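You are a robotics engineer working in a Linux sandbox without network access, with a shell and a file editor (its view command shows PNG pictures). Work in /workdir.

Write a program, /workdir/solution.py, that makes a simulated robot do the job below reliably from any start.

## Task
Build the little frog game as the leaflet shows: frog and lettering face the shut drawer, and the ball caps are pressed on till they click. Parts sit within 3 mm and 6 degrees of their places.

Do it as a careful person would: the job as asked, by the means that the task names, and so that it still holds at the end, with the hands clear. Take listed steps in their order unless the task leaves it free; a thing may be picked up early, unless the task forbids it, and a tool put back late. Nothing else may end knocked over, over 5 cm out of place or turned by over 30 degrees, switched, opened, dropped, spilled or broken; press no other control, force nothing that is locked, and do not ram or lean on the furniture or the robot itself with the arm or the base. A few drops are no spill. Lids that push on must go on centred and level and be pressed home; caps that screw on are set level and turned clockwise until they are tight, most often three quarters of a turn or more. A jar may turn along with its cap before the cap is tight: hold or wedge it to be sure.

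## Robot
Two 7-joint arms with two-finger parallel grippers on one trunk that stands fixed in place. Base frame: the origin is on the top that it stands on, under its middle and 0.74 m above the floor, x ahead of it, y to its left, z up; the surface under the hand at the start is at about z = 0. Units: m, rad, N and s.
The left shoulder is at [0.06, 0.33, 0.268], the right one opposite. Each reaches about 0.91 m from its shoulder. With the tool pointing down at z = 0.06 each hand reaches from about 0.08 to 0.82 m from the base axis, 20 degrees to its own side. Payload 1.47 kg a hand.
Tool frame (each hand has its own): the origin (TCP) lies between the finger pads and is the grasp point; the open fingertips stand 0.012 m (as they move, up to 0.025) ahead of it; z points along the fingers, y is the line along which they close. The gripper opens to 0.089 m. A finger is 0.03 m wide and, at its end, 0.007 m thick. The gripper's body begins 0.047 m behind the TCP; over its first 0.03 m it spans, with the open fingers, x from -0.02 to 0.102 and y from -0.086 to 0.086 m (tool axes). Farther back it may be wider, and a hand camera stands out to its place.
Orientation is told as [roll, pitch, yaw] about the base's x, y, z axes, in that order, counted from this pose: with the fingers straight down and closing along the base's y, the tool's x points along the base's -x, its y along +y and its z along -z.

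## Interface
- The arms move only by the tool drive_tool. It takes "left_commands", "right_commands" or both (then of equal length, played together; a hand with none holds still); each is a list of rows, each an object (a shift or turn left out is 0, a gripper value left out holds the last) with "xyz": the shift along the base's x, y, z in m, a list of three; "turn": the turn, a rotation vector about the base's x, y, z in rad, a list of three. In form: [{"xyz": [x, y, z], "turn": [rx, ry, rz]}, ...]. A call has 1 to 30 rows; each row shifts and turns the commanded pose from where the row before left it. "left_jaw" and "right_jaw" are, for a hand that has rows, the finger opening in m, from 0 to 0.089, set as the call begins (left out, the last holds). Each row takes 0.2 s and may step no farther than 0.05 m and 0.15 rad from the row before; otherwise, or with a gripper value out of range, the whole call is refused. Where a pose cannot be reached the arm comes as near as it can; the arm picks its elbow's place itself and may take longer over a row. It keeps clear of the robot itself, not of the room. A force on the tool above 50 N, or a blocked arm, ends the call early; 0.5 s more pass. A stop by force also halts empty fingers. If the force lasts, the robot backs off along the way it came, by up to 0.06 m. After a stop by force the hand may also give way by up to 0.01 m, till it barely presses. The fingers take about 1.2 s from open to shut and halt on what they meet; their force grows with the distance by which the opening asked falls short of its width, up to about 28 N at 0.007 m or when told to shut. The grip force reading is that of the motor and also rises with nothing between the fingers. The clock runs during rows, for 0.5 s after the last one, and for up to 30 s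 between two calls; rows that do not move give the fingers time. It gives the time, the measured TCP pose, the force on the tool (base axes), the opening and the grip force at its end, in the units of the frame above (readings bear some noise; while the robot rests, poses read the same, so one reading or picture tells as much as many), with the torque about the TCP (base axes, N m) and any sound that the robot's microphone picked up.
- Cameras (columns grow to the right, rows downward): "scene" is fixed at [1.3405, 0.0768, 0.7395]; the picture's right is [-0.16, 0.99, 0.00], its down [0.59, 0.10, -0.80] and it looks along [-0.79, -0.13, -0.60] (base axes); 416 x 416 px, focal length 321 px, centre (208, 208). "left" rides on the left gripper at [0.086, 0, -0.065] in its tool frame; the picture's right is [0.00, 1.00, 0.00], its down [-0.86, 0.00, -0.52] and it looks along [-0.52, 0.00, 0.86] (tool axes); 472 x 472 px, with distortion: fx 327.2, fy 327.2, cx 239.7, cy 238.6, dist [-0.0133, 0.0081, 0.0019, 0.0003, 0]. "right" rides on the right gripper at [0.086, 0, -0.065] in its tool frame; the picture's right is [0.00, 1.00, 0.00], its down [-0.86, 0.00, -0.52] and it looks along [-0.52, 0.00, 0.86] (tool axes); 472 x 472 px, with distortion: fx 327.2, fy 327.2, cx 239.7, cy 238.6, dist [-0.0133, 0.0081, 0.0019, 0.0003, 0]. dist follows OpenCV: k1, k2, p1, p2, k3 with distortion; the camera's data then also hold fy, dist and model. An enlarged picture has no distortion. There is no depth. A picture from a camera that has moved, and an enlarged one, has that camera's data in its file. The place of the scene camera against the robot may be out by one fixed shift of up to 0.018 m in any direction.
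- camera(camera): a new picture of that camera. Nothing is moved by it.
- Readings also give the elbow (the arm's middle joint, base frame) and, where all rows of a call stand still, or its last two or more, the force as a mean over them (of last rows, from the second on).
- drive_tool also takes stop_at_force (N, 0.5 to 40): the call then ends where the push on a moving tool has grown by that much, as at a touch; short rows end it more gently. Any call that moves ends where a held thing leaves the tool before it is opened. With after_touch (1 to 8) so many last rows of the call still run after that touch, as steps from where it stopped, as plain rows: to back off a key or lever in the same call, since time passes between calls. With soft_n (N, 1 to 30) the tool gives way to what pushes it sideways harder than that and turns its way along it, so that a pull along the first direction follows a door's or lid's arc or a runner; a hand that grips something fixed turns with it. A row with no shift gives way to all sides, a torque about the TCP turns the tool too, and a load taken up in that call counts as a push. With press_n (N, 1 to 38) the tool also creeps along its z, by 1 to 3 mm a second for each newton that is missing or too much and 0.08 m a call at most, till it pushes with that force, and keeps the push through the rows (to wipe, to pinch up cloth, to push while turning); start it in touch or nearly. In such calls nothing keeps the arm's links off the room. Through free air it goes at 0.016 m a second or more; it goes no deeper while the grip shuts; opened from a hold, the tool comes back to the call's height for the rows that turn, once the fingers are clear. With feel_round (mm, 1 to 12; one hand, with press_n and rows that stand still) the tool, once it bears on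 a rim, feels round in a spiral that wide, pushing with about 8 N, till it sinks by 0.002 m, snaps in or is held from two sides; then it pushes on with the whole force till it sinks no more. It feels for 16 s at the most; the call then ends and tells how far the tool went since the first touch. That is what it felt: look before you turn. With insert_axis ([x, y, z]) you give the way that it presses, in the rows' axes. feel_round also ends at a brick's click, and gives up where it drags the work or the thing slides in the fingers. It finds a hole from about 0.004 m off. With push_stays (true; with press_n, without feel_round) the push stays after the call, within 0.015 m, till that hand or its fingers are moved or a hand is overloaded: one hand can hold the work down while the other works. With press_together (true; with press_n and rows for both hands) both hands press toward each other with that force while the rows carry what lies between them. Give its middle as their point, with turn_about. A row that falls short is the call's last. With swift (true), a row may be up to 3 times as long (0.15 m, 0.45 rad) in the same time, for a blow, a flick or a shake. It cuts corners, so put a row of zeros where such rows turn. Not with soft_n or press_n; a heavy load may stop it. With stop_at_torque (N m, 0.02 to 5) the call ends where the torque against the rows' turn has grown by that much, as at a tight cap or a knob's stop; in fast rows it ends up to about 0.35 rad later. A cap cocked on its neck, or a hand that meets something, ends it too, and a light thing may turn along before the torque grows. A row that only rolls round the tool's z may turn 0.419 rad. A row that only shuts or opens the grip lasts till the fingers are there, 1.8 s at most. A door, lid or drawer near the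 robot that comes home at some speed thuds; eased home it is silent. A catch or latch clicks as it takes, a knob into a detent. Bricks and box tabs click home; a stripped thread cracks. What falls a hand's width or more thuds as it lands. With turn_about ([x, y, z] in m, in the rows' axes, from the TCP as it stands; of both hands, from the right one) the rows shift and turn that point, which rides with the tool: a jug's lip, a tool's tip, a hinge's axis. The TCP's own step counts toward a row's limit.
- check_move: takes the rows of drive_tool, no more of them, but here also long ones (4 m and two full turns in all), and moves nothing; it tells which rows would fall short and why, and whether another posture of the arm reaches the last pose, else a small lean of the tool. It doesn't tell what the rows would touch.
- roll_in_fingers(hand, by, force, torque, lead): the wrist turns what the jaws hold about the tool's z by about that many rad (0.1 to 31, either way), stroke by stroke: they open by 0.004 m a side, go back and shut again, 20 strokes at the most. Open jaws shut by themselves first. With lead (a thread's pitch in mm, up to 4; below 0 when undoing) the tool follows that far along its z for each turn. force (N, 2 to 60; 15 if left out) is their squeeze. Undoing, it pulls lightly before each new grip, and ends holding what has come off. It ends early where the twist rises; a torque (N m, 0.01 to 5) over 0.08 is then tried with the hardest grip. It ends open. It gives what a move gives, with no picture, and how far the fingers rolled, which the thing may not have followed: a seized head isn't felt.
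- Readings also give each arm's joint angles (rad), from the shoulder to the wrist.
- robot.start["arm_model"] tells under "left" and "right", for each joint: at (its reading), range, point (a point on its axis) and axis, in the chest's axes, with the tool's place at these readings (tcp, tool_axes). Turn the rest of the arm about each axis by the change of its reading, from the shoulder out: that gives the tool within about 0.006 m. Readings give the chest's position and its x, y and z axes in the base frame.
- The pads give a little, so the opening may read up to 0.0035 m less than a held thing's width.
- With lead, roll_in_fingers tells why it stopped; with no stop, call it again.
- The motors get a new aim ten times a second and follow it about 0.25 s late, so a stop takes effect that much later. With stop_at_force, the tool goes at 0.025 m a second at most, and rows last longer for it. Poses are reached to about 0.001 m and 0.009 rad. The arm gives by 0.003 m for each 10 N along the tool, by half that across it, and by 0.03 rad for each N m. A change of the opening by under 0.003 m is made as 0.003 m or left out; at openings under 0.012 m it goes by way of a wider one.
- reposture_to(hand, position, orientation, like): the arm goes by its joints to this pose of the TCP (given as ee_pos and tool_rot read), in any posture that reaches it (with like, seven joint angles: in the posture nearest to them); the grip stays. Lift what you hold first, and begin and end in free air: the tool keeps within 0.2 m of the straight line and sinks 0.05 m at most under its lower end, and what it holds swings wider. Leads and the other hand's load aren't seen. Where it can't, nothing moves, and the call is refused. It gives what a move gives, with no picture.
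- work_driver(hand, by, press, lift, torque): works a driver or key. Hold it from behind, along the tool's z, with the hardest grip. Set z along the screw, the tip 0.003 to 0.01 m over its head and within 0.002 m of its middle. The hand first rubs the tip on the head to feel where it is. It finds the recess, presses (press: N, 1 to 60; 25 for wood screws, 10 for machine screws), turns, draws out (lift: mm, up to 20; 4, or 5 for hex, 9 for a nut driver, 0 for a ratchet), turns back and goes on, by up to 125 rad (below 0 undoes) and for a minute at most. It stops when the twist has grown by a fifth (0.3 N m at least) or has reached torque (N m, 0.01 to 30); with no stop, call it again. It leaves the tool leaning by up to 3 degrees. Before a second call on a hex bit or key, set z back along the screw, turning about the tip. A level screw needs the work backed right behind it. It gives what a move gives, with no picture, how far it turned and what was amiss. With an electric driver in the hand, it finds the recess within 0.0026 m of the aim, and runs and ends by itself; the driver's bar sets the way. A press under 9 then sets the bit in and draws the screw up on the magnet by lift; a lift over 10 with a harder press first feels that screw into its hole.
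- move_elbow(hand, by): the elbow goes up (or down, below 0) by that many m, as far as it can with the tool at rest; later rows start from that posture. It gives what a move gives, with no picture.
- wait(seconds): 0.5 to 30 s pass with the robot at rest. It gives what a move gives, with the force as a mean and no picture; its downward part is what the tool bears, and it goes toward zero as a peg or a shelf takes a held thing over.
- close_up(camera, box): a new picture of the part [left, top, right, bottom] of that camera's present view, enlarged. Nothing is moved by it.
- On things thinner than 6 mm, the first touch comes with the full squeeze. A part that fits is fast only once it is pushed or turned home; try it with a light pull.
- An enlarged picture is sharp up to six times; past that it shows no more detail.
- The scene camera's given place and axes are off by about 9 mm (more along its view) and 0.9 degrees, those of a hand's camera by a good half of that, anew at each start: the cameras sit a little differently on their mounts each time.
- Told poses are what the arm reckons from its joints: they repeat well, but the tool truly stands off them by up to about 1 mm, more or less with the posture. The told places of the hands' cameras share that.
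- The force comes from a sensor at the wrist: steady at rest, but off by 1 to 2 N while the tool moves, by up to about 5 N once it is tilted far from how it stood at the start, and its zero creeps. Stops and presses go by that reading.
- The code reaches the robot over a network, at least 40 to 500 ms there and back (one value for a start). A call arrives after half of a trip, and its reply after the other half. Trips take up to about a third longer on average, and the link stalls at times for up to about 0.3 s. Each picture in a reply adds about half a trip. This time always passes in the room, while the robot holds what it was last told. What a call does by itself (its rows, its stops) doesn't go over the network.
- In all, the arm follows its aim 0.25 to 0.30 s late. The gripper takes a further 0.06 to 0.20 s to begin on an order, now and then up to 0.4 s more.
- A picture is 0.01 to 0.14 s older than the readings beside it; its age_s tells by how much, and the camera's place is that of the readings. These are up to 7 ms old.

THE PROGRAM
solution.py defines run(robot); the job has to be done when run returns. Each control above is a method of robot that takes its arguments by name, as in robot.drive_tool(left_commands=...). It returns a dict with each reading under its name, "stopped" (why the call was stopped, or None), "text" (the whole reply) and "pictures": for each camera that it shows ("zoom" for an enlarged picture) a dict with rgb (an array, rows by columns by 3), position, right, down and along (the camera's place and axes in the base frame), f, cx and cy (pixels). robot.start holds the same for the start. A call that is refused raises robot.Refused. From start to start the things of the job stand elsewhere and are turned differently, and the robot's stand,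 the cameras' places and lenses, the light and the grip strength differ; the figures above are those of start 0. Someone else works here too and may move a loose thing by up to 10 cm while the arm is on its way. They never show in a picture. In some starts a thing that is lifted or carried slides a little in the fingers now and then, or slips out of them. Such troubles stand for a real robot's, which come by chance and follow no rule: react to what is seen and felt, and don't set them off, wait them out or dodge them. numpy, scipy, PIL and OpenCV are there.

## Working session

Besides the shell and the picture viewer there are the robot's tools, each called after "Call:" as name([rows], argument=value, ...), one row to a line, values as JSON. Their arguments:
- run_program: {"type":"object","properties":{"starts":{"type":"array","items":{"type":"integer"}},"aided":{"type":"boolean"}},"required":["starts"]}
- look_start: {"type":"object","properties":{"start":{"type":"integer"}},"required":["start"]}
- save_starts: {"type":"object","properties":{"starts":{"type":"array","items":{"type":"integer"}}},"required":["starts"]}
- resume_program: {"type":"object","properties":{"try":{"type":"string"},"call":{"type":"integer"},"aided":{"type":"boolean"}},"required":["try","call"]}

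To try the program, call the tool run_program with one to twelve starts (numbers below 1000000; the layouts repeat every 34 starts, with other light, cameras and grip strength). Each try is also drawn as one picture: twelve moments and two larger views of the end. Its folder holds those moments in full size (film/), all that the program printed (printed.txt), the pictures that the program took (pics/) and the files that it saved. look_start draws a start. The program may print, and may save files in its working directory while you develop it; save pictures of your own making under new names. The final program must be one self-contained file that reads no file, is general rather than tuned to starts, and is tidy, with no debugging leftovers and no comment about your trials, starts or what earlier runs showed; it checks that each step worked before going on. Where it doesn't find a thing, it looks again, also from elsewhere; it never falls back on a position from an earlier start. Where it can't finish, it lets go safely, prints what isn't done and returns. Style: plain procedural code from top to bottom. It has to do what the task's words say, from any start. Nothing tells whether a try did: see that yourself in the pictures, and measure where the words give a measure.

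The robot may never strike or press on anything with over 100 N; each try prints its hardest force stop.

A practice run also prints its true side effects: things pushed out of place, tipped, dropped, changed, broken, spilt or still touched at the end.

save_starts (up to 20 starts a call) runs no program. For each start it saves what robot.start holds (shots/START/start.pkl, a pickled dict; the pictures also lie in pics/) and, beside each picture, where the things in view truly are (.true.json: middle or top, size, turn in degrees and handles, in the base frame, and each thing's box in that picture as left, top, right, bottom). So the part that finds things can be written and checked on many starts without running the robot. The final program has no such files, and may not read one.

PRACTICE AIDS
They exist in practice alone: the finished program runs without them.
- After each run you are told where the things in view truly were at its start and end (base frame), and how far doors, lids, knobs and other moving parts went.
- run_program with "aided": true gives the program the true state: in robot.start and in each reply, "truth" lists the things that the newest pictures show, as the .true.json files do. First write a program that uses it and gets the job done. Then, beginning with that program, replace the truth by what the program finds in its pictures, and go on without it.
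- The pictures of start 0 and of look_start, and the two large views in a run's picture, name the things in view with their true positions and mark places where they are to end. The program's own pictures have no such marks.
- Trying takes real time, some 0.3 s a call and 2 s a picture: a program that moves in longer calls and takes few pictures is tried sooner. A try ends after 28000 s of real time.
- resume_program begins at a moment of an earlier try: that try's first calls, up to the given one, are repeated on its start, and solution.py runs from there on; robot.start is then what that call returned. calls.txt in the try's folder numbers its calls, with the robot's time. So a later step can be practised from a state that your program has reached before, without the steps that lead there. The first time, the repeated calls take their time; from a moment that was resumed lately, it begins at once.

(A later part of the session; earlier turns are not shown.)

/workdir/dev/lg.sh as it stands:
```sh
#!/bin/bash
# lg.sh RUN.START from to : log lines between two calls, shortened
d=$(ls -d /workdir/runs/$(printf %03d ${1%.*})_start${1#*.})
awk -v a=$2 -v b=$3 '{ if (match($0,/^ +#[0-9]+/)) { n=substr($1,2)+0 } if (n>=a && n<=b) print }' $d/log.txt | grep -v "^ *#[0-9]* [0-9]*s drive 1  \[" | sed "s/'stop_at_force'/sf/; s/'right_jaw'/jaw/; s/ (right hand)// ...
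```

```bash
cd /workdir; dev/lg.sh 47.450 140 300 | cut -c1-190 | head -150
```

```text
 #140 375s drive 2 {sf: 10} [424.5 -109.4 120.4] F [0.1 0.1 -0.4] w 12.1 j [-0.2 -0.2] 
 #141 view 38 right
 * refit case right 0.93 245 [-0.5 0. -0.2 0.1 -0. 0. ]
 #142 view 39 scene
 * refit case scene 0.95 252 [0.6 0.1 -0. -0. 0. 0. ]
 * hold 2 0.84 [0.2 0.2 0.8 -0.1 -0.3 -0. ]
 #143 379s drive 12 {sf: 5} [424.4 -109.4 97.6] F [-0.3 0.1 0.5] w 12.1 j [-0.2 -0.3] stopped in row 12: FORCE
 * follow [0.3 -0.1 -0.7 0.3 -0.3 0.2]
 #144 381s drive 2 {jaw: 0.02} [424.4 -109.4 97.5] F [-0.2 -0.2 0.1] w 20.0 j [-0.2 -0.3] 
 #146 384s drive 4 {sf: 15} [423.7 -109.8 152.4] F [0. 0. 0.1] w 20.0 j [-0.2 -0.2] 
 #147 view 40 right
 * refit case right 0.94 216 [0.1 -0.1 -0.3 0.1 -0. -0. ]
 * seat post 1 1 0.95 120 [0.3 -0.2 -0.1 0.2 0. -0. ]
=== STATE post2 call 147
 * grasp post 2 0.0 [0. 0. 40.9 127.3 -127.3 0. ] 26 None
 #148 393s drive 9 {jaw: 0.026} [332.2 127.6 240. ] F [0.1 0.1 -0.1] w 25.9 j [0.1 0.3] 
 #149 398s drive 3 {sf: 10, jaw: 0.026} [333.7 126.3 126.4] F [-0.5 0.1 0. ] w 25.9 j [0.1 0.3] 
 #150 view 41 right
 * refit peg rack right 0.94 144 [0.1 0.3 -0.7 0. 0. -0. ]
 * confirm post 2 0.94 [0.1 -0.4 -0. 0.1 -0.1 -0.1]
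 #151 402s drive 3 {sf: 5} [333.3 127.4 56.3] F [-0.2 -0.2 0. ] w 25.9 j [0.1 0.3] 
 #152 404s drive 2 {jaw: 0.0} [333.3 127.3 56.3] F [-0.1 -0.1 0.1] w 12.1 j [0.1 0.3] 
 #154 406s drive 1 {sf: 15} [333.3 127.3 81.4] F [0.1 0.2 -0.3] w 12.1 j [0.1 0.3] 
 #155 409s drive 8 [382.2 -8.4 186.1] F [-0.6 0.1 0. ] w 0.0 j [0. 0.] stopped in row 7: the held thing left the tool
 * TROUBLE the hand was stopped in row 7: the held thing left the tool
 #156 410s drive 2 {jaw: 0.0} [382.1 -8.6 186. ] F [-0.5 0.1 -0.2] w 0.0 j [0. 0.] 
 * AGAIN post 2
=== STATE again157 call 157
 #158 415s drive 16 {jaw: 0.089} [470. -32.3 309.7] F [-0.2 -0.1 -0.1] w 88.7 j [-0.1 0.9] 
 #159 view 42 right
 #160 view 43 scene
 #161 418s drive 9 {jaw: 0.089} [385.9 -43.7 310.4] F [-0.1 0.1 -0.1] w 88.7 j [0. 1.9] 
 #162 view 44 right
 #163 423s drive 16 {jaw: 0.089} [411.1 111.6 311.2] F [-0.5 -0.1 -0.2] w 88.7 j [0.1 0. ] 
 #164 view 45 right
 #165 427s drive 16 {jaw: 0.089} [265.1 53.9 309.1] F [-0.2 0.2 0.1] w 88.7 j [0.3 -1.9] 
 #166 view 46 right
 #167 view 47 scene
 * AGAIN examined [355. 40. 6.] 0.48 0.37
 #168 432s drive 9 {jaw: 0.089} [358.6 78.9 310. ] F [0.1 0.1 -0.2] w 88.7 j [0.2 -0.9] 
 #169 view 48 right
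 #170 view 49 scene
 #171 440s drive 30 {jaw: 0.089} [428.3 -48.6 309.7] F [-0.1 -0.2 -0.3] w 88.7 j [0.1 0.9] 
 #172 444s drive 17 {jaw: 0.089} [447.2 -123.3 310.5] F [0.1 0.3 0.1] w 88.7 j [0.1 1.9] 
 #173 view 50 right
 #174 448s drive 16 {jaw: 0.089} [504.7 23. 309.6] F [0.3 0.5 0.1] w 88.7 j [0.1 0. ] 
 #175 view 51 right
 #176 453s drive 16 {jaw: 0.089} [351.4 -0.5 310. ] F [0.2 -0.2 -0.5] w 88.7 j [0.3 -1.9] 
 #177 view 52 right
 #178 view 53 scene
 * AGAIN examined [435. -35. 6.] 0.49 0.4
 #179 462s drive 30 {jaw: 0.089} [369.3 -84.1 310.2] F [-0.2 0.3 -0.5] w 88.7 j [0.5 1.5] 
 #180 464s drive 6 {jaw: 0.089} [372.6 -99.5 310.1] F [-0.5 0.2 -0.5] w 88.7 j [0.6 2.1] 
 #181 465s move_ 0 {'hand': 'right', 'by': 0.3} [372.8 -99.6 309.9] F [0. 0.3 -0.5] w 88.7 j [0.2 2.3] 
 #182 view 54 right
 #183 468s drive 4 {jaw: 0.089} [425.1 -90.7 309.6] F [0. 0. -0.5] w 88.7 j [0.1 1.9] 
 #184 view 55 right
 #185 472s drive 16 {jaw: 0.089} [470. 57.7 309.4] F [0.3 0.6 -0.1] w 88.7 j [0.3 0.1] 
 #186 view 56 right
 #187 476s drive 16 {jaw: 0.089} [317.7 22.2 310. ] F [0. 0.4 0.4] w 88.7 j [0.4 -2. ] 
 #188 view 57 right
 #189 view 58 scene
 * AGAIN examined [405. -5. 6.] 0.43 0.46
 #190 484s drive 25 {jaw: 0.089} [577.3 -373.9 399.6] F [0. 0.7 -0.2] w 88.7 j [-0.1 -1.1] 
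 #191 view 59 right
 #192 492s drive 26 {jaw: 0.089} [472.3 -162.6 310.5] F [0.2 0.7 0. ] w 88.7 j [0.1 1.9] 
 #193 view 60 right
 #194 496s drive 16 {jaw: 0.089} [546.1 -26.8 310.4] F [0.1 0.2 -0.1] w 88.7 j [0.3 0.1] 
 #195 view 61 right
 #196 500s drive 17 {jaw: 0.089} [388.9 -31.6 310.4] F [0.3 0.3 -0.4] w 88.7 j [0.4 -2. ] 
 #197 view 62 right
 #198 view 63 scene
 * AGAIN examined [470. -75. 6.] 0.46 0.38
 #199 509s drive 21 {jaw: 0.089} [445.9 -225.5 400.9] F [0.3 0.4 -0.1] w 88.7 j [0.2 -0.7] 
 #200 view 64 right
 #201 517s drive 30 {jaw: 0.089} [466.2 -468.8 337.9] F [0.3 0.3 -0.3] w 88.7 j [0.1 1.1] 
 #202 521s drive 14 {jaw: 0.089} [421.4 -580.9 308.3] F [0.1 0.3 -0.1] w 88.7 j [-0. 1.9] 
 #203 view 65 right
 #204 525s drive 16 {jaw: 0.089} [576.8 -566.3 310.9] F [0.2 0.1 0.2] w 88.7 j [0.1 0. ] 
 #205 view 66 right
 #206 529s drive 16 {jaw: 0.089} [485. -439.7 309.8] F [0.4 0.1 -0.2] w 88.7 j [0.2 -1.9] 
 #207 view 67 right
 #208 view 68 scene
 * AGAIN examined [495. -530. 6.] 0.19 0.31
 #209 536s drive 15 {jaw: 0.089} [580.5 -189.7 400.6] F [0.4 0.5 -0.4] w 88.7 j [0.6 -2.5] 
 #210 view 69 right
 #211 545s drive 30 {jaw: 0.089} [485. -262.1 328.2] F [0. 0.4 -0.2] w 88.7 j [0.4 0.9] 
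 #212 547s drive 8 {jaw: 0.089} [459.6 -281.4 308.4] F [0.5 0.2 -0.5] w 88.7 j [0.5 1.8] 
 #213 548s move_ 0 {'hand': 'right', 'by': 0.3} [459.8 -281.3 308.5] F [0.6 0.1 -0.5] w 88.7 j [0.5 1.8] 
 #214 view 70 right
 #215 552s drive 16 {jaw: 0.089} [564.7 -165. 310.5] F [0.6 0.4 0.1] w 88.7 j [0.6 0.1] 
 #216 view 71 right
 #217 556s drive 16 {jaw: 0.089} [412.6 -133.7 310.4] F [-0.1 0.5 -0.1] w 88.7 j [0.5 -2. ] 
 #218 557s move_ 0 {'hand': 'right', 'by': 0.3} [413.3 -133.9 310.9] F [0.6 0.1 -0.1] w 88.7 j [0.5 -2. ] 
 #219 view 72 right
 #220 view 73 scene
 * AGAIN examined [480. -195. 6.] 0.33 0.29
 #221 567s drive 28 {jaw: 0.089} [366.4 39.4 398. ] F [0.6 0.3 -0.1] w 88.7 j [1.3 1.5] 
 #222 570s repos 0 {'hand': 'right'} [366.8 38.1 398.1] F [0.3 0.3 -0.1] w 88.7 j [0.2 1.4] 
 #223 view 74 right
 #224 574s drive 8 {jaw: 0.089} [237.4 -188.4 309.6] F [0.6 0. 0.2] w 88.7 j [0.1 1.7] 
 #225 view 75 right
 #226 581s drive 30 {jaw: 0.089} [240.3 -31.9 309.7] F [0.6 0.2 -0.3] w 88.7 j [-0.1 0.1] 
 #227 view 76 right
 #228 588s drive 30 {jaw: 0.089} [105.6 -107.4 309.2] F [0.3 0.3 0. ] w 88.7 j [-0.2 -1.5] 
 #229 589s move_ 0 {'hand': 'right', 'by': 0.3} [105.4 -107.1 309.4] F [0.5 0.1 -0.1] w 88.7 j [-0.1 -1.6] 
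 #230 view 77 right
 #231 view 78 scene
 * AGAIN examined [195. -110. 6.] 0.57 0.48
 #232 598s drive 30 {jaw: 0.089} [158.7 56.4 387.2] F [0.2 -0.2 -0.2] w 88.7 j [0.6 1.7] 
 #233 600s drive 5 {jaw: 0.089} [170.7 86.1 400.3] F [0.2 0. -0.3] w 88.7 j [0.7 2.3] 
 #234 601s move_ 0 {'hand': 'right', 'by': 0.3} [170.7 86.4 400.2] F [0.4 0. -0.2] w 88.7 j [0.7 2.3] 
 #235 603s repos 0 {'hand': 'right'} [171.5 84.9 399.9] F [0.4 0.3 0.1] w 88.7 j [0. 2.4] 
 #236 view 79 right
 #237 606s drive 5 {jaw: 0.089} [280.6 104.5 310.3] F [0.6 0.3 0.4] w 88.7 j [-0.1 1.9] 
 #238 view 80 right
 #239 610s drive 17 {jaw: 0.089} [246.9 256.1 310.3] F [0.6 0.3 -0.2] w 88.7 j [0.2 0.1] 
 #240 view 81 right
 #241 618s drive 29 {jaw: 0.089} [131.3 152.3 309.7] F [0.4 0.3 -0.1] w 88.7 j [0.3 -1.9] 
 #242 view 82 right
 #243 view 83 scene
 * AGAIN examined [220. 170. 6.] 0.41 0.64
 #244 624s drive 11 {jaw: 0.089} [518.8 -7.6 399.9] F [0. -0.5 0. ] w 88.7 j [-0.1 -2.1] 
 #245 view 84 right
 #246 633s drive 30 {jaw: 0.089} [358.8 -58.3 319.2] F [0.5 -0.1 -0.2] w 88.7 j [-0.1 1.5] 
 #247 634s drive 4 {jaw: 0.089} [341. -64.4 310. ] F [0.6 0.2 -0.4] w 88.7 j [-0. 1.9] 
 #248 view 85 right
 #249 638s drive 16 {jaw: 0.089} [356.8 89.6 310.1] F [0.1 0.2 -0.1] w 88.7 j [0.1 0. ] 
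 #250 view 86 right
 #251 643s drive 16 {jaw: 0.089} [213.9 23. 309.8] F [-0.2 0. -0.2] w 88.7 j [0. -1.9] 
 #252 view 87 right
 #253 view 88 scene
 * AGAIN examined [305. 15. 6.] 0.68 0.62
 * AGAIN found post 2 [292. -26. 19.7 -96.2 8. -62.3] moved [-90.2 -15.9]
 * grasp post 2 0.7 [13.2 -38.7 19.2 34.3 -106.8 -107.1] 0 None
 #254 675s drive 8 {jaw: 0.0} [297.1 -2.9 226.5] F [0.3 0.2 -0.1] w 0.0 j [-0. -1.4] 
 #255 680s drive 3 {sf: 10, jaw: 0.0} [296.7 -3.6 129.1] F [0.2 0.3 -0.3] w 0.0 j [-0. -1.4] 
 #256 view 89 right
 * confirm post 2 0.0 0.0 [-183. -130.3 -206.1 -0. 0. -0. ]
 * AGAIN post 2
=== STATE again256 call 256
 #257 686s drive 22 {jaw: 0.089} [394.5 -23.9 309.4] F [-0.1 0.4 -0.2] w 88.7 j [0.1 0.9] 
 #258 view 90 right
 #259 view 91 scene
 #260 689s drive 9 {jaw: 0.089} [391.7 -43.3 309.7] F [0.6 0.2 -0.4] w 88.7 j [0.1 1.9] 
 #261 view 92 right
 #262 693s drive 16 {jaw: 0.089} [415.2 110.3 309.3] F [0.1 0.1 -0.4] w 88.7 j [0.2 0. ] 
 #263 view 93 right
 #264 698s drive 16 {jaw: 0.089} [271.6 55.7 309.9] F [0.5 0.3 0.1] w 88.7 j [0.3 -2. ] 
 #265 view 94 right
```

```bash
cd /workdir; cat src/60_survey.py
```

```text
# ---------------------------------------------------------------- surveying the table

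FREE = (8, 8, 8, 0.02, 0.02, 0.05)
REACHES = {'case': 130, 'drawer': 80, 'board rack': 90, 'peg rack': 110, 'back': 60, 'side': 60}  # from a spot of colour to the middle
# Where the hand looks over the table from: bearing and distance from the shoulder, and which way it faces from that bearing.
SWEEP = [(-5, 520, -115), (15, 400, -140), (15, 540, -30), (50, 480, 100),
         (75, 430, 40), (35, 560, -60), (30, 330, 170), (-20, 400, 60), (0, 600, 30), (40, 400, -100)]


def upright(x, y, z, heading):
    """The tool pointing down, with its camera looking along the heading."""
    return flat(x, y, heading, z) @ DOWN


def azimuth(place):
    return np.arctan2(*(place[:2] - ARM['shoulder'][:2])[::-1])


def lookout(place, turn):
    """A pose high up from which the hand's camera sees a place, facing that many degrees from the arm's own way."""
    heading = azimuth(place) + turn * DEG
    return raised(upright(*carry(flat(*place[:2], heading), (-90, 0, 310)), heading), CRUISE)


def sweep_poses():
    return [upright(*carry(flat(*ARM['shoulder'][:2], bearing * DEG), (radius, 0, 400)), (bearing + turn) * DEG)
            for bearing, radius, turn in SWEEP]


def visits(poses):
    """Takes the hand to each of the poses in turn; an empty hand leaves out those that it can't get to."""
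    for pose in poses:
        try:
            travel(pose, None if ARM['held'] else 89)
        except Failed:
            if ARM['held']:
                raise
        else:
            yield pose


def close_views(middle, radius):
    """Enlarged views of a place, from three sides and from the scene camera."""
    views = [look('right', middle, radius) for _ in visits(lookout(middle, turn) for turn in (60, 180, 300))]
    return views + [look('scene', middle, radius)]


def calibrate(camera, fits, pose, leeway):
    """Finds how the camera truly sits from fits of the case in single views; gives the case's pose and the worst misfit."""
    matches = [body['matches'][0] for body in fits]
    mount = MOUNT[camera]
    priors = np.r_[(12, 12, 12) if camera == 'scene' else (4, 4, 8), [0.012] * 3, leeway, ([0.3] * 3 + [0.001] * 3) * len(fits)]

    def errors(values):
        sixes = (values * priors).reshape(-1, 6)
        eyes = [match['view']['told'] @ twist(slop) @ mount @ twist(sixes[0]) for match, slop in zip(matches, sixes[2:])]
        pixels = [misses(match, pose @ twist(sixes[1]), eye) / match['grain'] for match, eye in zip(matches, eyes)]
        return np.concatenate([np.arcsinh(np.concatenate(pixels)), values])

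    values = optimize.least_squares(errors, np.zeros(len(priors)), max_nfev=40).x
    sixes = (values * priors).reshape(-1, 6)
    MOUNT[camera] = mount @ twist(sixes[0])
    return pose @ twist(sixes[1]), abs(values[12:]).max()


def best_spot(kind, views, others):
    found = [locate(kind, views, others, spot, REACHES.get(kind, 30)) for spot in spots(kind, views, others, 3)]
    return max(found, key=lambda body: body['merit'], default=dict(merit=0))


def calibrate_hand(case):
    """Looks at the case from all round. Gives the views, or None if they don't agree on its place."""
    views, fits = [], []
    for turn, aside in ((60, 0), (180, 80), (180, -80), (300, 0)):
        heading = azimuth(case['pose'][:3, 3]) + turn * DEG
        travel(upright(*carry(flat(*case['pose'][:2, 3], heading), (-70, aside, 280)), heading), jaw=89)
        views.append(look())
        if not fits:
            case = locate('case', views, [], case['pose'][:3, 3], 160)
        fits.append(fit(case, views[-1:], [], 20, FREE))
        if fits[-1]['score'] < 0.7:
            return None
    pose, misfit = calibrate('right', fits, case['pose'], (10, 10, 0.15, 0.0005, 0.0005, 0.05))
    if misfit > 5:
        MOUNT['right'] = np.eye(4)
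        return None
    WORLD['case'] = body_of('case', flat(*pose[:2, 3], yaw_of(pose)))
    return views


def calibrate_scene():
    case = WORLD['case']
    for zoom in (1.8, 1.05):
        middle, radius = extent(case)
        view = look('scene', middle, zoom * radius)
        seen = case
        if zoom > 1.5:
            seen = locate('case', [view], [], middle, 80)
            seen['pose'] = flat(*seen['pose'][:2, 3], yaw_of(case['pose']))
        seen = fit(seen, [view], others_than('case'), 10, (20, 20, 20, 0.02, 0.02, 0.03))
        if seen['score'] > 0.5:
            calibrate('scene', [seen], case['pose'], [0.01] * 3 + [1e-4] * 3)


def stereo_points(views):
    """Places of the features that pairs of views share."""
    finder = cv2.SIFT_create(contrastThreshold=0.02)
    features = [finder.detectAndCompute(view['rgb'].mean(2).astype(np.uint8), None) for view in views]
    points = [np.zeros((0, 3))]
    for i, j in itertools.combinations(range(len(views)), 2):
        if min(len(features[i][0]), len(features[j][0])) < 2:
            continue
        pairs = [a for a, b in cv2.BFMatcher().knnMatch(features[i][1], features[j][1], k=2) if a.distance < 0.8 * b.distance]
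        first, one = rays(views[i], np.array([features[i][0][a.queryIdx].pt for a in pairs]).reshape(-1, 2))
        second, two = rays(views[j], np.array([features[j][0][a.trainIdx].pt for a in pairs]).reshape(-1, 2))
        across = np.cross(one, two)
        depth = (np.cross(second - first, two) * across).sum(1) / ((across ** 2).sum(1) + 1e-9)
        good = (abs(unit(across) @ (second - first)) < 2.5) & (norm(across, axis=1) > 0.12) & (depth > 100) & (depth < 900)
        points.append((first + one * depth[:, None])[good])
    return np.vstack(points)


def find_leaflet(views):
    """The leaflet is the leaning plane that holds the most features."""
    points = stereo_points(views)
    points = points[(points[:, 2] > 20) & (points[:, 2] < 270)]
    best = np.zeros(0, bool), None
    for yaw in np.arange(360) * DEG if len(points) else []:
        backs = points @ [-np.sin(yaw), np.cos(yaw), -LEAN]
        near = abs(backs - backs[:, None]) < 4
        if near.sum(1).max() > best[0].sum():
            best = near[near.sum(1).argmax()], yaw
    if best[0].sum() > 50 and np.ptp(points[best[0], 2]) > 100:
        along, back, up = carry(flat(0, 0, -best[1]), points[best[0]]).T
        slope, foot = np.polyfit(along, back - LEAN * up, 1)
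        middle = np.quantile(along, [0.01, 0.99]).mean()
        WORLD['leaflet'] = body_of('leaflet', flat(0, 0, best[1]) @ flat(middle, foot + slope * middle, slope))


def find_things(views):
    """Adds what is still unknown and is seen in the views to the world."""
    if 'leaflet' not in WORLD:
        find_leaflet(views)
    for kind in ('drawer', 'board rack', 'peg rack', 'frog'):
        body = best_spot(kind, views, others_than()) if kind not in WORLD else dict(merit=0)
        if body['merit'] > 0.5:
            WORLD[kind] = body_of(kind, body['pose'])
            for part, slot in SLOTS.get(kind, []):
                WORLD[new_name(part)] = dict(body_of(part, body['pose'] @ slot), base=kind, seat=slot, rack=kind, slot=slot)
    reds = [max((locate(kind, views, others_than(), spot, 20) for kind in ('cap', 'wheel')), key=lambda body: body['merit'])
            for spot in spots('cap', views, others_than(), 6)]
    for body in sorted(reds, key=lambda body: -body['merit']):
        if body['merit'] > 0.5 and new_name(body['kind']) and all(norm(extent(body)[0] - extent(other)[0]) > 22 for other in others_than()):
            WORLD[new_name(body['kind'])] = body_of(body['kind'], body['pose'])


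def new_name(kind):
    return next((name for name in PARTS if name.split()[0] == kind and name not in WORLD), None)


def find_case():
    """Finds the case and, by it, how the cameras sit. Gives the hand's views of it."""
    for pose in sweep_poses()[:5]:
        case = best_spot('case', [look('scene'), look()], others_than())
        views = calibrate_hand(case) if case['merit'] > 0.4 else None
        if views:
            calibrate_scene()
            return views
        travel(pose)
    raise Failed('the case was not found')


def survey():
    park_left_arm()
    views = find_case()
    for count, _ in enumerate(visits(sweep_poses()), 1):
        views.append(look())
        place_lens()
        if count >= 4 and count % 2 == 0:
            find_things(views)
            if all(name in WORLD for name in PARTS + ['leaflet']):
                return
    missing = [name for name in PARTS if name not in WORLD]
    if missing:
        raise Failed('not found: ' + ', '.join(missing))


def ground_for(name):
    """The things that a part may come to lie on."""
    return [WORLD[base] for base in ('case', 'drawer', 'peg rack', 'board rack') if base != name]


def examine(name, spot):
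    """Looks closely at a place for a part that may lie there any way up, or as it last stood."""
    kind, reach = WORLD[name]['kind'], REACHES.get(WORLD[name]['kind'], 25)
    height, colour = footing(spot, ground_for(name))
    depths = (0, 12) if kind == 'cap' and colour == 'hole' else (0,)
    rests = [shift(z=height - depth) @ resting(kind, up) for depth in depths for up in UPS.get(kind, []) + tumbles(kind)]
    starts = turned(rests, range(0, 360, 15)) + [centred(WORLD[name])]
    return locate(kind, close_views(spot, extent(WORLD[name])[1] + reach + 10), others_than(name), spot, reach, starts, fallen=True)


def shun(name):
    """Counts a part as lost, and has the next search pass over the place where it was thought to be."""
    if name in PARTS[1:] and not WORLD[name].get('base'):
        WORLD[name].update(lost=True, shunned=[extent(WORLD[name])[0]])


def stays_put(name):
    """Looks for a thing that wasn't seen; tells whether it is where it was after all."""
    middle = extent(WORLD[name])[0]
    find_again(name)
    return norm(extent(WORLD[name])[0] - middle) < 5


def find_again(name):
    """Looks for a thing that isn't where it was: round its last place first, then all over the table."""
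    kind, near = WORLD[name]['kind'], extent(WORLD[name])[0] * [1, 1, 0]
    others, views, best = others_than(name, *contents(name)), [], dict(merit=0, score=0)
    tried = WORLD[name].pop('shunned', [])
    for _ in visits([lookout(near, turn) for turn in (120, 240, 40)] + [raised(pose, CRUISE) for pose in sweep_poses()]):
        views += [look()] + ([look('scene', near, 330)] if len(views) < 3 else [])
        if name in PARTS[1:]:
            fresh = [spot for spot in spots(kind, views, others, 12, ground_for(name), 0.03)
                     if all(norm((spot - old)[:2]) > 20 for old in tried)]
            tried += fresh[:1]
            body = examine(name, fresh[0]) if fresh else dict(merit=0)
        else:
            body = best_spot(kind, views, others)
        best = max(best, body, key=lambda each: each['merit'])
        early = len(views) < (16 if kind == 'post' else 7)  # a doubtful find is taken only once there is no better one
        if best['merit'] > (0.62 if early else 0.52) and best['score'] > (0.55 if early else 0.4):
            WORLD[name].update(base=None, lost=False, searches=0)
            move_base(name, best['pose'])
            return
    WORLD[name].update(lost=name in PARTS, searches=WORLD[name].get('searches', 0) + 1)
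    raise Failed(f'the {name} was not found again')
```

```bash
cd /workdir; export OMP_NUM_THREADS=1; python dev/views.py 47.450 3 480 42-50; cat dev/views.py; cat src/40_search.py
```

```text
exec(open('/workdir/dev/off.py').read())
# views.py RUN cols size n n n ... (a-b ranges) : saved views with the world model of that moment drawn if size ends in m
run=sys.argv[1];cols=int(sys.argv[2]);model=sys.argv[3].endswith('m');size=int(sys.argv[3].rstrip('m'));ns=[]
for a in sys.argv[4:]: ns+=list(range(int(a.split('-')[0]),int(a.split('-')[-1])+1))
ims=[]
for n in ns:
    v=vload(run,n,True);bs=[]
    if model:
        bs=[b for k,b in WORLD.items() if k!=ARM['held'] and k!='robot']
        if ARM['held']: bs.append(dict(WORLD[ARM['held']],pose=ARM['tool']@ARM['hold']))
    ims.append(draw(v,bs,size=size,txt='%d #%d'%(n,v['d']['call'])))
sheet(ims,cols)


# ---------------------------------------------------------------- searching

WORKPLACE = (450.0, -150.0)
MARKS = {'case': 'green', 'drawer': 'wood', 'board rack': 'yellow', 'peg rack': 'blue', 'frog': 'frog', 'wheel': 'red', 'cap': 'red',
         'bridge': 'blue', 'post': 'black', 'back': 'yellow', 'side': 'yellow'}
UPS = {'cap': [X_AXIS, Z_AXIS], 'post': [X_AXIS, Y_AXIS], 'bridge': [Y_AXIS, -Y_AXIS]}  # what points up in a part at rest, if not its z
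LATTICE = [unit(np.array(up, float)) for up in itertools.product((0, 1, -1), repeat=3) if any(up)]


def resting(kind, up):
    """The pose of a thing that rests on the table with that direction up and its middle over the origin."""
    turn = frame(Rotation.align_vectors([Z_AXIS], [up])[0].as_matrix(), (0, 0, 0))
    corners = corners_of(body_of(kind, turn))
    return shift(*-(corners.min(0) + corners.max(0))[:2] / 2, 0 if kind == 'case' else -corners[:, 2].min()) @ turn


def tumbles(kind):
    """What may point up in a part that has fallen, less the directions that look the same."""
    if kind == 'cap':
        return [up for up in LATTICE if up[0] >= 0 and up[1] == 0]
    return [up for up in LATTICE if kind in ('frog', 'side') or tuple(up[:2]) >= (0, 0)]


def turned(poses, yaws=range(0, 360, 12)):
    """Each of the poses, turned about the upright by each of these degrees."""
    return [flat(0, 0, yaw * DEG) @ pose for pose in poses for yaw in yaws]


def centred(body):
    """The pose of a body moved till its middle is over the origin."""
    return shift(*-extent(body)[0][:2]) @ body['pose']


def footing(points, ground):
    """The height and the colour of what a thing would lie on at each of the points."""
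    origin = np.array([*WORKPLACE, 1e6])
    ways = unit(points.reshape(-1, 3) * [1, 1, 0] - origin)
    reach, which = first_hits(origin, ways, ground)
    return np.maximum(0, origin[2] + reach * ways[:, 2]).reshape(points.shape[:-1]), colours_of(ground)[which]


def rectified(view, grid, colours, others):
    """Where a view has a free sight of the points of a level grid, and its masks of the colours there."""
    eye = eye_of(view)
    pixels, ways = project(view, grid), (grid - eye[:3, 3]).reshape(-1, 3)
    bodies = others + view['screens']
    reach, which = first_hits(eye[:3, 3], unit(ways), bodies)
    alike = colours + ['paper'] + (['hole', 'green', 'steel'] if 'black' in colours else [])
    free = (reach > norm(ways, axis=1)) & ~np.isin(colours_of(bodies)[which], alike) & (ways @ eye[:3, 2] > 0)
    free = ndimage.binary_erosion(free.reshape(grid.shape[:2]), border_value=1) & (pixels.min(2) > 0) & (pixels.max(2) < view['size'] - 1)
    blur = max(0.3, 0.4 * norm(grid[0, 1] - grid[0, 0]) * view['f'] / norm(ways, axis=1).mean())
    masks = {colour: cv2.GaussianBlur(ramp(view['masks'][colour], 0.5, 0.85), (0, 0), blur) for colour in colours}
    return free.astype(np.float32), {colour: free * sample(mask, pixels) for colour, mask in masks.items()}


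def out_of_shade(view, others):
    """The view with black counted by how much darker it is than the same surface nearby, so that a black part stands out in any light."""
    light, eye, bodies = np.log(view['rgb'].max(2) + 4), eye_of(view), others + view['screens']
    scaled = lambda image, size: cv2.resize(image, (size, size), interpolation=cv2.INTER_AREA if size < len(image) else cv2.INTER_LINEAR)
    span = view['size'] / view['f'] * eye[2, 3] / max(0.3, -eye[2, 2])
    fine, coarse = int(np.clip(span / 1.5, 60, 236)), int(np.clip(span / 5.5, 11, 200))
    pixels = (np.mgrid[:fine, :fine].reshape(2, -1)[::-1].T + 0.5) * view['size'] / fine - 0.5
    surfaces = np.unique(colours_of(bodies)[first_hits(*rays(view, pixels), bodies)[1]], return_inverse=True)[1].reshape(fine, fine)
    level = np.array(ndimage.median(scaled(light, fine), surfaces, np.arange(surfaces.max() + 1)))[surfaces]
    shade = cv2.GaussianBlur(ndimage.median_filter(scaled(scaled(light, fine) - level, coarse), 11), (0, 0), 1.5)
    darker = scaled(ndimage.minimum_filter(level, 3), len(light)) + scaled(shade, len(light)) - light
    sharpened = darker + 1.5 * (cv2.GaussianBlur(light, (0, 0), 4) - light).clip(-0.1, 0.1)
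    return dict(view, masks=dict(view['masks'], black=(view['masks']['grey'] * np.maximum(0, sharpened + 0.13) / 0.7).astype(np.float32)))


def spots(kind, views, others, count, ground=(), least=0.004):
    """The places on the table, or on the things of the ground, where the views best agree on the colour of this kind of thing."""
    middle, radius = extent(filled(kind, resting(kind, UPS.get(kind, [Z_AXIS])[0])))
    step = 5.0 if radius < 60 else 10.0
    grid = level_grid((*WORKPLACE, min(middle[2], 35)), 600, step)
    grid[..., 2] += footing(grid, ground)[0]
    seen, votes = np.full(grid.shape[:2], 0.4), np.zeros(grid.shape[:2])
    for view in [out_of_shade(view, others) for view in views] if kind == 'post' else views:
        free, masks = rectified(view, grid, [MARKS[kind]], others)
        weight = ramp(-unit(grid - eye_of(view)[:3, 3])[..., 2], 0.3, 0.7)
        seen, votes = seen + free * weight, votes + masks[MARKS[kind]] * weight
    share = ndimage.gaussian_filter((votes / seen) ** 2, 0.4 * radius / step)
    share *= norm(grid[..., :2] - ARM['shoulder'][:2], axis=2) < 900
    peaks = np.argwhere((share == ndimage.maximum_filter(share, int(radius / step) | 1)) & (share > least))
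    return [grid[i, j] for i, j in sorted(peaks, key=lambda peak: -share[tuple(peak)])[:count]]


def guesses(kind, views, others, near, reach, starts):
    """Slides the thing's picture, in each of the starting poses, over the views; gives (overlap, pose), the best first."""
    model = filled(kind, starts[0])
    middle, radius = extent(model)
    middle, step = np.r_[near[:2], min(middle[2], corners_of(model)[:, 2].min() + DECK)], radius / 13
    colours = sorted(set(colours_of([model])) & set(views[0]['masks']))
    numbers = np.array([colours.index(colour) if colour in colours else -1 for colour in colours_of([model])])
    sights = []
    for view in views:
        origin = eye_of(view)[:3, 3]
        window = level_grid(middle, 1.15 * radius / max(0.5, unit(origin - middle)[2]), step)
        free, masks = rectified(view, level_grid(middle, (len(window) // 2 + int(reach / step) + 0.5) * step, step), colours, others)
        if free.mean() > 0.15:
            sights.append((origin, unit(window.reshape(-1, 3) - origin), len(window), free, masks, np.max(list(masks.values()), 0)))
    found = []
    for start in starts if sights else []:
        pose = shift(*middle[:2]) @ start
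        common, total = 0, 0
        for origin, ways, size, free, masks, coloured in sights:
            which = first_hits(origin, ways, [dict(model, pose=pose)])[1].reshape(size, size)
            slide = lambda image, shape: cv2.matchTemplate(image.astype(np.float32), shape.astype(np.float32), cv2.TM_CCORR)
            common = common + sum(slide(masks[colour], numbers[which] == k) for k, colour in enumerate(colours))
            total = total + slide(0.1 + 0.9 * free, numbers[which] >= 0) + slide(coloured, ndimage.binary_dilation(which >= 0, iterations=3))
        overlap = 2 * common / (total + 1)
        cell = np.array(np.unravel_index(overlap.argmax(), overlap.shape))
        found.append((overlap.max(), shift(*(cell - len(overlap) // 2) * step) @ pose))
    return sorted(found, key=lambda guess: -guess[0])


def clearest(views, others, middle, radius, count):
    """The views that show a place best."""
    def worth(view):
        sight = eye_of(view)[:3, 3] - middle
        free = rectified(view, level_grid(middle, radius, radius / 4), [], others)[0]
        return free.mean() ** 2 * view['f'] * sight[2] / (sight @ sight)
    worths = np.array([worth(view) for view in views])
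    return [views[k] for k in np.argsort(-worths)[:count] if worths[k] >= 0.3 * worths.max()]


def on_table(reach):
    """The leeway of a thing that rests on the table."""
    return reach, reach, 0.2, 0.001, 0.001, 0.2


def clashes(body, others):
    """Whether a part at this pose would cut into the table or into one of the other things."""
    middle, radius = extent(body)
    points = np.vstack([np.zeros((0, 3))] + [carry(other['pose'], SKINS[other['kind']]) for other in others])
    points = points[norm(points - middle, axis=1) < radius]
    points = carry(inv(body['pose']), points[footing(points, others)[1] != 'hole'])
    inside = sum(((points @ piece['planes'][:, :3].T + piece['planes'][:, 3]).max(1) < -3.5).sum() for piece in body['pieces'])
    return inside > 2 or corners_of(body)[:, 2].min() < -4


def locate(kind, views, others, near, reach, starts=None, fallen=False):
    """The best fit of this kind of thing within reach of a place; its merit joins outline and colours."""
    starts = starts or turned([resting(kind, up) for up in UPS.get(kind, [Z_AXIS])])
    model = filled(kind, starts[0])
    middle, radius = extent(model)
    band, views = max(4, radius / 7), clearest(views, others, np.r_[near[:2], middle[2]], radius, 3)
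    views = [out_of_shade(view, others) for view in views] if kind == 'post' else views
    leeway, tries = ((8, 8, 8, 0.3, 0.3, 0.3), 12) if fallen else (on_table(band), 4)

    def fitted(pose, overlap, band):
        body = fit(dict(model, pose=pose), views, others, band, leeway, slack=0.3)
        shown = min(1, sum(match['total'] for match in body['matches']) / 160) if fallen else 1
        return dict(body, overlap=overlap, merit=(overlap + body['score'] * shown) / (4 if fallen and clashes(body, others) else 2))

    best, tried = dict(model, merit=0.0, score=0.0, overlap=0.0), []
    for overlap, pose in guesses(kind, views, others, near, reach, starts):
        if len(tried) == tries or overlap < 0.2 or overlap + 1 < 2 * best['merit']:
            break
        if all(norm(turn_between(pose, other)) > 0.7 for other in tried):
            tried.append(pose)
            best = max(best, fitted(pose, overlap, band * (1 + fallen)), key=lambda each: each['merit'])
    for pose in turned([centred(best)], (-28, -14, 14, 28)) if fallen and tried and best['score'] < 0.85 else []:
        best = max(best, fitted(shift(*extent(best)[0][:2]) @ pose, best['overlap'], band), key=lambda each: each['merit'])
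    return best
```

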